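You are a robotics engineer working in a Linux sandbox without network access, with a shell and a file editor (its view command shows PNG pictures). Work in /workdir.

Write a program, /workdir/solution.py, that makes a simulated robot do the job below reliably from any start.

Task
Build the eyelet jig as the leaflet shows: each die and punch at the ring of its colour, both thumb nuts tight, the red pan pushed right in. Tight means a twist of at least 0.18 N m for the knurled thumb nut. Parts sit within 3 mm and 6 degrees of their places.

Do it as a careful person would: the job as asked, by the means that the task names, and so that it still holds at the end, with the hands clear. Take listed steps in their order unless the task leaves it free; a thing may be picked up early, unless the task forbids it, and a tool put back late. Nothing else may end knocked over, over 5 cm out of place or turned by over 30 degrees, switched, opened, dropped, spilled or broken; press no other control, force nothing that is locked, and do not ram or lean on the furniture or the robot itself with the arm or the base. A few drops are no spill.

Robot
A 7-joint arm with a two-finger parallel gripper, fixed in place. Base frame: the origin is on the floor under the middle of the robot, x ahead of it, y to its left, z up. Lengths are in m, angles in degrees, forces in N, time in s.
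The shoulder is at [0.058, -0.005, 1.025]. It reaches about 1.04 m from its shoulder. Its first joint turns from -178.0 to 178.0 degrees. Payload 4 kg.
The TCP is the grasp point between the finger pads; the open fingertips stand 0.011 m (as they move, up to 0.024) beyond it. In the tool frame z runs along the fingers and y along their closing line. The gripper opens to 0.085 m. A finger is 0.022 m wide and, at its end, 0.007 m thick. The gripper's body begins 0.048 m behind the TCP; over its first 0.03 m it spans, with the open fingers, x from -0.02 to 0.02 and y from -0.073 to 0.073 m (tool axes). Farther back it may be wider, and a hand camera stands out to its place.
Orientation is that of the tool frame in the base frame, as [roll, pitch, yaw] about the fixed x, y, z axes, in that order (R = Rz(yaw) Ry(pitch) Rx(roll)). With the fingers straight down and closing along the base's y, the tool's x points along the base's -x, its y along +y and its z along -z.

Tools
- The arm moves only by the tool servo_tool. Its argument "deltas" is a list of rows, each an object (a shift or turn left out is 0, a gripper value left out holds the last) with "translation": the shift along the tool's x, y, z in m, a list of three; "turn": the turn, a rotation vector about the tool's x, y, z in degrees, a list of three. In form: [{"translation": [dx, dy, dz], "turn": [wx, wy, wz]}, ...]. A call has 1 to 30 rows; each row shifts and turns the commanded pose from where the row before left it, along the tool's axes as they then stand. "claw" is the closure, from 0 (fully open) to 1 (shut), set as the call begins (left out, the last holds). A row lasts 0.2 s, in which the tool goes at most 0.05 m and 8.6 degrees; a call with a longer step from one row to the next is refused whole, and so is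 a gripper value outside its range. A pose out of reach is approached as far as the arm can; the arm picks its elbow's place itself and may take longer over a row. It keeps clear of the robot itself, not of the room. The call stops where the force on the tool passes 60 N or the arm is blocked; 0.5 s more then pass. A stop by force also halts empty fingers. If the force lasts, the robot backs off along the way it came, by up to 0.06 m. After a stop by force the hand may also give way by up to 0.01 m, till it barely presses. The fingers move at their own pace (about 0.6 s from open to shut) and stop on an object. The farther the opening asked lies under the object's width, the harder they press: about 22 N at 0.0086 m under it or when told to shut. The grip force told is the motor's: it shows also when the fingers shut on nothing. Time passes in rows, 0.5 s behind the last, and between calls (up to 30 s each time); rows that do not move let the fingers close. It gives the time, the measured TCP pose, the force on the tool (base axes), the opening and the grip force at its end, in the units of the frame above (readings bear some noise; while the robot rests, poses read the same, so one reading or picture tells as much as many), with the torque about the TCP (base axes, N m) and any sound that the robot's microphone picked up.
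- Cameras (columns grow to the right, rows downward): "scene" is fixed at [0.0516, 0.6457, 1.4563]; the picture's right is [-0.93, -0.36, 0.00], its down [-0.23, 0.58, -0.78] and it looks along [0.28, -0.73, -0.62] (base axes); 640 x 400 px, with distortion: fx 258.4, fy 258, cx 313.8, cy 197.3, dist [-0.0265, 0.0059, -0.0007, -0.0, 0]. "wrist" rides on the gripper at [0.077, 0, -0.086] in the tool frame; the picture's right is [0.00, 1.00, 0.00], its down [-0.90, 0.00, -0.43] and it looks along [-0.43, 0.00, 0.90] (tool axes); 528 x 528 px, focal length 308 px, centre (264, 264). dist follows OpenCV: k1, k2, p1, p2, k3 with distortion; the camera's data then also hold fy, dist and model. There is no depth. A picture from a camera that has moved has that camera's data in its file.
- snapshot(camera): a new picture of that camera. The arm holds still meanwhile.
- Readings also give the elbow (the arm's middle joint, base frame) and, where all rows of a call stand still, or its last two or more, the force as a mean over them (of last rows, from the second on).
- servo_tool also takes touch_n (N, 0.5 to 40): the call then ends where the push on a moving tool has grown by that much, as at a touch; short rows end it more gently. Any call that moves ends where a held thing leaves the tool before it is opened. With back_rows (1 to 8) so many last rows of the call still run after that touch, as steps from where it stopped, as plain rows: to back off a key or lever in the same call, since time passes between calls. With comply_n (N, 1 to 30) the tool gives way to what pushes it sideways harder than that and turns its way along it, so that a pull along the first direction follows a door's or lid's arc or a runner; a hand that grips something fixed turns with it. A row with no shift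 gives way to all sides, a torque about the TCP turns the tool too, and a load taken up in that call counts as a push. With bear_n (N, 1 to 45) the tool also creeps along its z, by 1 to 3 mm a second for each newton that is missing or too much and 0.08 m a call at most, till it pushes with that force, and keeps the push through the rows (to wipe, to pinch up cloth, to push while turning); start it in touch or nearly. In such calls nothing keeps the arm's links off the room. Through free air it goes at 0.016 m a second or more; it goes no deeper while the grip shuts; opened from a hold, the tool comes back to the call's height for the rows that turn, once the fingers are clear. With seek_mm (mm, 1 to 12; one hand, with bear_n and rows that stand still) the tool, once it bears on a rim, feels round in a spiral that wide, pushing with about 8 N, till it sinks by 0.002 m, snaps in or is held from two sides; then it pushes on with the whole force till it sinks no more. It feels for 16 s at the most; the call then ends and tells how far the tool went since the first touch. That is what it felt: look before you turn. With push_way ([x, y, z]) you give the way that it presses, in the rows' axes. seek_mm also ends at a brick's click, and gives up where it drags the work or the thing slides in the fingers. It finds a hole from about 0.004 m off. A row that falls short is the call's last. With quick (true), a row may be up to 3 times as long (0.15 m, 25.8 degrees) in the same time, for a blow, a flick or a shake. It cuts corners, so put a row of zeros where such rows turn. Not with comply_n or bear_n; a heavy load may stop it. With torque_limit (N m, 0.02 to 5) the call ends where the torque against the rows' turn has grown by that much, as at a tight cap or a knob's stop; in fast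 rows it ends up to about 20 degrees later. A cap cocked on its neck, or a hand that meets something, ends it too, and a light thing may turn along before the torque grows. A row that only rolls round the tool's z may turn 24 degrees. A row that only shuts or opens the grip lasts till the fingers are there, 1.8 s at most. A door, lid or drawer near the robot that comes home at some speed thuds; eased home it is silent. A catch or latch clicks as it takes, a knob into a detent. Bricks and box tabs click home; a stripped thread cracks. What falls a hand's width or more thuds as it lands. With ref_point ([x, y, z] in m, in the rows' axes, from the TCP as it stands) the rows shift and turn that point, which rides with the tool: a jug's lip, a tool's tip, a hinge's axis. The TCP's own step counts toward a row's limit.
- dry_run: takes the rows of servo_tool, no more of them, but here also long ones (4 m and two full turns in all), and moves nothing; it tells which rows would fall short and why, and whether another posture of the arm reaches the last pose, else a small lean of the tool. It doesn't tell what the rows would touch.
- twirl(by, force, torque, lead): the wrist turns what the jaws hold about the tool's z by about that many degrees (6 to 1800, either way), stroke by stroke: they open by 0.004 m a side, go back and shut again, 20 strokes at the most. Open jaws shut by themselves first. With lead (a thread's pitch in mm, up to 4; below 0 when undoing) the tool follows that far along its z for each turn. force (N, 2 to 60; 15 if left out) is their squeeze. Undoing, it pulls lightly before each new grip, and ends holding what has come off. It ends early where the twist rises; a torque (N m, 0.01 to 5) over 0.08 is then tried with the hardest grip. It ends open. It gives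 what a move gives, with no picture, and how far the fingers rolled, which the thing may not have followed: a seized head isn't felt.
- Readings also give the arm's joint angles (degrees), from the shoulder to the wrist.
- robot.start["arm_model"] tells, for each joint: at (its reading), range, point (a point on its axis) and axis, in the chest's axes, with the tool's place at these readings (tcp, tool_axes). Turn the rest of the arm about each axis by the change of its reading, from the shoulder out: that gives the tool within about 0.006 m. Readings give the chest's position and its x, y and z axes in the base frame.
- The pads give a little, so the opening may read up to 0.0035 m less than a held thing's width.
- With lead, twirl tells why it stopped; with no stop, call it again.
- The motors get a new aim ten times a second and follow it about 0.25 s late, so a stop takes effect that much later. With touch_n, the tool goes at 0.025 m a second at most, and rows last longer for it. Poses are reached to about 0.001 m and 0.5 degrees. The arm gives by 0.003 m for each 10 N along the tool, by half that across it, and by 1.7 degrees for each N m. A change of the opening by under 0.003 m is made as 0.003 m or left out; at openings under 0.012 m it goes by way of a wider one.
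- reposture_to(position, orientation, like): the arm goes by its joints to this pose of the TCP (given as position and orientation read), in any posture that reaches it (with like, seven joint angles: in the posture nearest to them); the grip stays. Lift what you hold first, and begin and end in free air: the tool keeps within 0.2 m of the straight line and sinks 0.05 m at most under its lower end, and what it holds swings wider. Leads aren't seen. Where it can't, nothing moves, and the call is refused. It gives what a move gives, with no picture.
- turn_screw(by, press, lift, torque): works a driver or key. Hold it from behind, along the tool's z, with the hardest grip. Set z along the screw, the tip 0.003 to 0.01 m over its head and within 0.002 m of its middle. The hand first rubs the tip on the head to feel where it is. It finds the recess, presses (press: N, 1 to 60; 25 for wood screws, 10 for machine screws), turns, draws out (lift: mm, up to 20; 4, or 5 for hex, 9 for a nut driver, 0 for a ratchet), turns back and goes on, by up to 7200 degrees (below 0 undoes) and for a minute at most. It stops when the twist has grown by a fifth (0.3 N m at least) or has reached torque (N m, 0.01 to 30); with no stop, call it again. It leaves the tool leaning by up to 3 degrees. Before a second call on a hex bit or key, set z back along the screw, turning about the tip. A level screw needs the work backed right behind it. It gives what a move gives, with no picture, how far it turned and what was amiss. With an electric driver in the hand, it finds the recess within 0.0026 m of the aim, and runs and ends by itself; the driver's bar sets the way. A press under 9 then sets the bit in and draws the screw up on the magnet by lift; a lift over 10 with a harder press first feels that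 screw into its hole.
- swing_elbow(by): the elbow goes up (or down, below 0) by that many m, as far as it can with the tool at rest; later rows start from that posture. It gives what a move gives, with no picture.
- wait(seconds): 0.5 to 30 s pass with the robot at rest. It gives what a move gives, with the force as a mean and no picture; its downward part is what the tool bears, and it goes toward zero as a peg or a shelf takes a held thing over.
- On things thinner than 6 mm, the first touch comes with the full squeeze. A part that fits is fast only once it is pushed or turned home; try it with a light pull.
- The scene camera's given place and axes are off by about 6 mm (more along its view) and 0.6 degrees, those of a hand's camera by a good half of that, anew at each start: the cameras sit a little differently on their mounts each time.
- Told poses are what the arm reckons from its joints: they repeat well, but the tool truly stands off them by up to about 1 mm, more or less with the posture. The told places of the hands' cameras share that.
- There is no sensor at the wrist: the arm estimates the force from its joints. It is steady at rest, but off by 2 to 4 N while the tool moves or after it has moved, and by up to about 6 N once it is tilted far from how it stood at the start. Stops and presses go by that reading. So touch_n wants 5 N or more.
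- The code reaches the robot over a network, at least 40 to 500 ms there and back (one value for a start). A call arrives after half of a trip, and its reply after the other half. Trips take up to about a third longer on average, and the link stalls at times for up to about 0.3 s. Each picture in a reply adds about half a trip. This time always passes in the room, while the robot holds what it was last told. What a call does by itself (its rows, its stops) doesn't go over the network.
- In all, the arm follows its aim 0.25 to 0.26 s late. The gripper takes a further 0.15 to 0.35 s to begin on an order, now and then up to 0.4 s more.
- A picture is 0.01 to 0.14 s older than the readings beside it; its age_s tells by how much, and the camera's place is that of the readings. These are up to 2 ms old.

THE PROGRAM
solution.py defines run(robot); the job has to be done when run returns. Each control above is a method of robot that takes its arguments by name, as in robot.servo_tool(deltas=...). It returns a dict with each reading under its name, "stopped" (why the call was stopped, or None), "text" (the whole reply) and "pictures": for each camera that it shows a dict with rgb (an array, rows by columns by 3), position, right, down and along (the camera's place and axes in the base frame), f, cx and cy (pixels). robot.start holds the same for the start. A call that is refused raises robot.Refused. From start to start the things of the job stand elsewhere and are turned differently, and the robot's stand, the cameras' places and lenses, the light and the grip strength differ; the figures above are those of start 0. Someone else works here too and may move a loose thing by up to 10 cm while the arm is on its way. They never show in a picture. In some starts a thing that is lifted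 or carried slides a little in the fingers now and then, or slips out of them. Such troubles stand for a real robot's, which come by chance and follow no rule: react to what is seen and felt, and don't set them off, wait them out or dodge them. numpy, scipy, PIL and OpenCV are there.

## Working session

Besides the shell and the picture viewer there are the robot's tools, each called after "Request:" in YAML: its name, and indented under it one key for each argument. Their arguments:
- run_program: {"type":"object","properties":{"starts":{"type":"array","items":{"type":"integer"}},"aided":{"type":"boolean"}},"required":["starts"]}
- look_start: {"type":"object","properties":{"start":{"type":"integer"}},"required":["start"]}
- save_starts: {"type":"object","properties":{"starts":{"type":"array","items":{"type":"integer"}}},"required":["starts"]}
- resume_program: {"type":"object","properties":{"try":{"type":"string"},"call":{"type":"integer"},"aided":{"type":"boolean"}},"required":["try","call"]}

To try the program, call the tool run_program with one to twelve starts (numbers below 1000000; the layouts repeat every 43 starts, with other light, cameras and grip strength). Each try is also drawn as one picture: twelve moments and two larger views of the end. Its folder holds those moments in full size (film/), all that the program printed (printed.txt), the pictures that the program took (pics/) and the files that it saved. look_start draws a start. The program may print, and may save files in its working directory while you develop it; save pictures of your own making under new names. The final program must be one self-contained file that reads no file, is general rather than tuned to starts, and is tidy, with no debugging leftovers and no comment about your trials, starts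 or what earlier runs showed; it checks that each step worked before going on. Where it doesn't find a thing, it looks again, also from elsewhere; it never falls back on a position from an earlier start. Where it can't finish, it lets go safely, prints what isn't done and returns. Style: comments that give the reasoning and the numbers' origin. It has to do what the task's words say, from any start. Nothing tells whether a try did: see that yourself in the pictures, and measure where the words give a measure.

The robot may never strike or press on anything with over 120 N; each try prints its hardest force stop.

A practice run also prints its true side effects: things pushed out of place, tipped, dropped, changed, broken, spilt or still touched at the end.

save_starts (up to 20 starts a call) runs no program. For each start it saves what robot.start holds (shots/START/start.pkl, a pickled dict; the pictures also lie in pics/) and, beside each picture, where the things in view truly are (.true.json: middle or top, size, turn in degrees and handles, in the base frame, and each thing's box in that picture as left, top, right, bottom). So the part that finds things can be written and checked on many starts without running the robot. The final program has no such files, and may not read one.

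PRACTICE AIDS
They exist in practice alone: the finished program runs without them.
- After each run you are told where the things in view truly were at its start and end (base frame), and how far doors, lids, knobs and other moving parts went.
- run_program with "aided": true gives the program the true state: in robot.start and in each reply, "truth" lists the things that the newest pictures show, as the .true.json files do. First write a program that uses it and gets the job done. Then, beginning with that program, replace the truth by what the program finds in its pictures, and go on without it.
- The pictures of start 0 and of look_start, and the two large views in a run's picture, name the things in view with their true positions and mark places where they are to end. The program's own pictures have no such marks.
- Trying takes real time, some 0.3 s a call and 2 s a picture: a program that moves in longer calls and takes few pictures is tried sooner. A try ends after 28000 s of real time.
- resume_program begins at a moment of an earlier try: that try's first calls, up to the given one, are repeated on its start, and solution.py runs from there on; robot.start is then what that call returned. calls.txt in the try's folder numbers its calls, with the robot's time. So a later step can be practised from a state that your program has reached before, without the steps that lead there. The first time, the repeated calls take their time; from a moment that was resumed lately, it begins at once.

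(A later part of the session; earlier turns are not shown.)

```bash
cd /workdir && cat x2.py; ls runs | tail -20; for d in $(ls -d runs/* | tail -3); do echo == $d; cut -c1-330 $d/printed.txt | head -30; done; grep -h -i "twist\|rolled" runs/014_*/log.txt | cut -c1-250 | head -12
```

```text
def run(robot):
    j,a=resumed(robot,'014_start2',43)
    def yaw(): return [(t['yaw'],t['centre'][2]) for t in robot.snapshot(camera='wrist')['truth'] if ('nut' in t['name'] and t['centre'][2]>.8)]
    builtins.print(yaw())
    for by,f,tq in ((900,15,.05),(90,15,.08),(90,15,.12),(90,15,.16),(90,15,.2),(90,15,.25),(90,60,.3),(90,60,.35),(90,60,.4),(150,60,.6),(150,60,.6),(150,60,.6)):
        o=a.read(robot.twirl(by=by,force=f,torque=tq,lead=1.25 if by>500 else 0)); builtins.print(by,f,tq,o['time_s'],o['fingers rolled'] if 'fingers rolled' in o else '',o.get('strokes'),(o['stopped'] or '')[:70],o['torque'][2],a.p[2],yaw()); a.aim_p,a.aim_R=a.p,a.R
    builtins.print([k for k in o])
011_start79
012_start45
012_start47
012_start48
012_start55
012_start56
012_start64
012_start67
012_start68
012_start71
012_start81
012_start83
012_start85
013_start2
014_start11
014_start2
014_start9
015_start2
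016_start2
017_start2
== runs/015_start2
   pan origin y -3.8169871960446855
touch [590.   62.7 771.6] F [-1.7, 0.2, -0.7] T [0.02, 0.11, 0.02] w 0.012 ["stopped in row 5: the force on the tool changed by as much as was asked; the commanded pose now lies on the row's line, as far along as the tool got"]
   pan origin y -3.678372881004897
[('eyelet jig base', [0.631, 0.069, 0.787], -81.0, 0), ('slug pan', [0.626, 0.069, 0.753], -81.0, 0)]
bear [590.2  62.8 771.5] F [-7.8, -1.2, 2.3] T [0.11, 0.19, -0.01] w 0.012 ['mean force: [-7.38, -1.48, 2.03]']
   pan origin y -3.4657781540794588
[('eyelet jig base', [0.631, 0.069, 0.787], -81.0, 0), ('slug pan', [0.626, 0.069, 0.753], -81.0, 0)]
open [590.2  62.7 771.6] F [0.1, -0.6, -0.2] T [0.09, 0.19, -0.01] w 0.0208 ['mean force: [-0.3, -0.74, -0.42]']
up [593.4  63.3 801.5] F [-0.4, -0.1, -0.7] T [0.07, 0.02, -0.09] w 0.0208 []
push [572.1  60.2 771.1] F [-1.1, -2.2, -1.6] T [0.15, -0.02, -0.07] w 0.0 ["stopped in row 14: the force on the tool changed by as much as was asked; the commanded pose now lies on the row's line, as far along as the tool got"]
handle end y -60.25125362750862
[('eyelet jig base', [0.631, 0.069, 0.787], -81.0, 0), ('slug pan', [0.626, 0.069, 0.753], -81.0, 0)]
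press [572.3  60.  770.8] F [-6.4, -1.0, 0.0] T [0.06, 0.23, 0.05] w 0.0 ['mean force: [-6.37, -0.97, 0.12]']
handle end y -60.08304714771457
[('eyelet jig base', [0.631, 0.069, 0.787], -81.0, 0), ('slug pan', [0.626, 0.069, 0.753], -81.0, 0)]
== runs/016_start2
[('eyelet jig base', [0.631, 0.069, 0.787], -81.0, 0), ('knurled thumb nut', [0.633, 0.137, 0.829], 43.0, 0), ('knurled thumb nut', [0.582, -0.127, 0.747], -26.0, 0)]
repose [633.1 135.9 849.8] F [0.0, -0.9, -1.7] T [0.26, 0.11, -0.12] w 0.0392 []
free h-67.0 [0.28, 0.11, -0.12] 0.0 None [-81.0, 43.0]
grip h-66.9 [0.26, 0.02, -0.05] 25.8 None [-81.0, 43.0]
tighten h-68.1 [0.17, -0.09, -0.05] 26.2 None [-81.0, 43.0]
tighten h-69.6 [0.15, -0.13, 0.1] 25.7 None [-81.0, 42.0]
tighten h-71.3 [0.24, 0.11, 0.21] 25.5 None [-81.0, 42.0]
tighten h-72.6 [0.13, 0.02, 0.21] 25.9 None [-81.0, 41.0]
tighten h-74.1 [0.24, 0.02, 0.07] 26.0 None [-81.0, 41.0]
tighten h-75.7 [0.0, 0.01, 0.1] 25.9 None [-81.0, 41.0]
tighten h-77.1 [0.37, 0.05, 0.02] 24.9 None [-81.0, 41.0]
twirl0.35 [633.4 135.7 850. ] F [0.0, -2.0, -1.4] T [0.51, 0.04, -0.01] w 0.0384 ['mean force: [-0.05, -1.99, -1.35]', 'fingers rolled: 90.0', 'strokes: 3']
after h-169.7 [0.51, 0.03, -0.01] 0.1 None [-81.0, 40.0]
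twirl0.5 [632.9 135.7 850.6] F [-0.3, -0.8, -1.1] T [0.21, 0.17, -0.13] w 0.0381 ['mean force: [-0.3, -0.92, -1.16]', 'fingers rolled: 90.0', 'strokes: 2']
after h-139.8 [0.23, 0.17, -0.13] 0.0 None [-81.0, 40.0]
twirl0.8 [633.1 135.6 850.8] F [-0.3, -1.0, -3.1] T [0.25, 0.02, -0.11] w 0.0376 ['mean force: [-0.25, -1.18, -3.07]', 'fingers rolled: 90.0', 'strokes: 2']
after h-170.1 [0.28, 0.0, -0.11] 0.0 None [-81.0, 39.0]
twirl1.2 [633.1 135.7 851.1] F [-0.1, -1.7, -1.6] T [0.43, 0.09, 0.07] w 0.0381 ['mean force: [0.08, -1.8, -1.62]', 'fingers rolled: 90.0', 'strokes: 2']
after h-140.1 [0.44, 0.1, 0.06] 0.1 None [-81.0, 39.0]
== runs/017_start2
[(139.0, 0.83)]
900 15 0.05 679.5 425.0 5 the twist at the wrist rose to the torque asked for -0.12 0.851 [(76.0, 0.829)]
90 15 0.08 692.2 2.0 2 the twist at the wrist rose to the torque asked for -0.02 0.851 [(64.0, 0.829)]
90 15 0.12 704.8 2.0 2 the twist at the wrist rose to the torque asked for -0.12 0.851 [(57.0, 0.829)]
90 15 0.16 717.3 2.0 2 the twist at the wrist rose to the torque asked for -0.03 0.8511 [(52.0, 0.829)]
90 15 0.2 730.0 2.0 2 the twist at the wrist rose to the torque asked for -0.05 0.8511 [(51.0, 0.829)]
90 15 0.25 742.8 2.0 2 the twist at the wrist rose to the torque asked for -0.14 0.8511 [(44.0, 0.829)]
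90 60 0.3 757.4 1.0 2 the twist at the wrist rose to the torque asked for 0.03 0.8512 [(44.0, 0.829)]
90 60 0.35 767.1 90.0 2  -0.01 0.8514 [(43.0, 0.829)]
90 60 0.4 784.8 90.0 2  -0.16 0.8519 [(43.0, 0.829)]
150 60 0.6 813.6 150.0 3  0.07 0.8522 [(42.0, 0.829)]
150 60 0.6 834.0 150.0 3  -0.15 0.8528 [(41.0, 0.829)]
150 60 0.6 853.9 150.0 2  -0.08 0.8531 [(41.0, 0.829)]
['stopped', 'text', 'time_s', 'position', 'orientation', 'ft_force', 'mean force', 'torque', 'grip_width', 'grip_force', 'joint angles', 'elbow', 'chest position', 'chest axes', 'fingers rolled', 'strokes', 'truth', 'pictures']
 494.1        ! [672.6  66.3 852. ] F [-0.7, -0.2, 2.2] ['fingers rolled: 820.0', 'strokes: 6']
 567.0        ! [672.3  67.1 849.2] F [-0.1, 1.1, 1.6] ['fingers rolled: 900.0', 'strokes: 6']
 620.7        ! [672.3  66.  846.8] F [-1.6, 1.6, 1.3] ['fingers rolled: 477.0', 'strokes: 5', 'stopped: the twist at the wrist rose to the torque asked for']
 735.2        ! [672.6 -65.5 850.9] F [-0.8, 1.1, 1.1] ['fingers rolled: 810.0', 'strokes: 6']
 795.3        ! [672.8 -65.6 848.4] F [0.6, 1.2, 1.9] ['fingers rolled: 730.0', 'strokes: 5']
 862.4        ! [672.5 -66.5 847.1] F [-0.1, 0.4, 1.6] ['fingers rolled: 651.0', 'strokes: 6', 'stopped: the twist at the wrist rose to the torque asked for']
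 549.1        ! [633.8 135.4 853.8] F [0.0, -1.4, -1.6] ['fingers rolled: 830.0', 'strokes: 6']
 622.3        ! [633.1 135.6 850.9] F [-1.1, -1.3, -0.8] ['fingers rolled: 900.0', 'strokes: 6']
 676.0        ! [633.1 135.9 849.8] F [0.1, -1.0, -1.7] ['fingers rolled: 471.0', 'strokes: 5', 'stopped: the twist at the wrist rose to the torque asked for']
 792.4        ! [653.2   5.3 850. ] F [0.1, -1.7, -1.3] ['fingers rolled: 840.0', 'strokes: 6']
 865.1        ! [652.6   5.3 846.7] F [0.8, -1.1, -0.8] ['fingers rolled: 900.0', 'strokes: 6']
 927.0        ! [652.9   5.1 846. ] F [0.9, -1.2, -1.6] ['fingers rolled: 471.0', 'strokes: 6', 'stopped: the twist at the wrist rose to the torque asked for']
```

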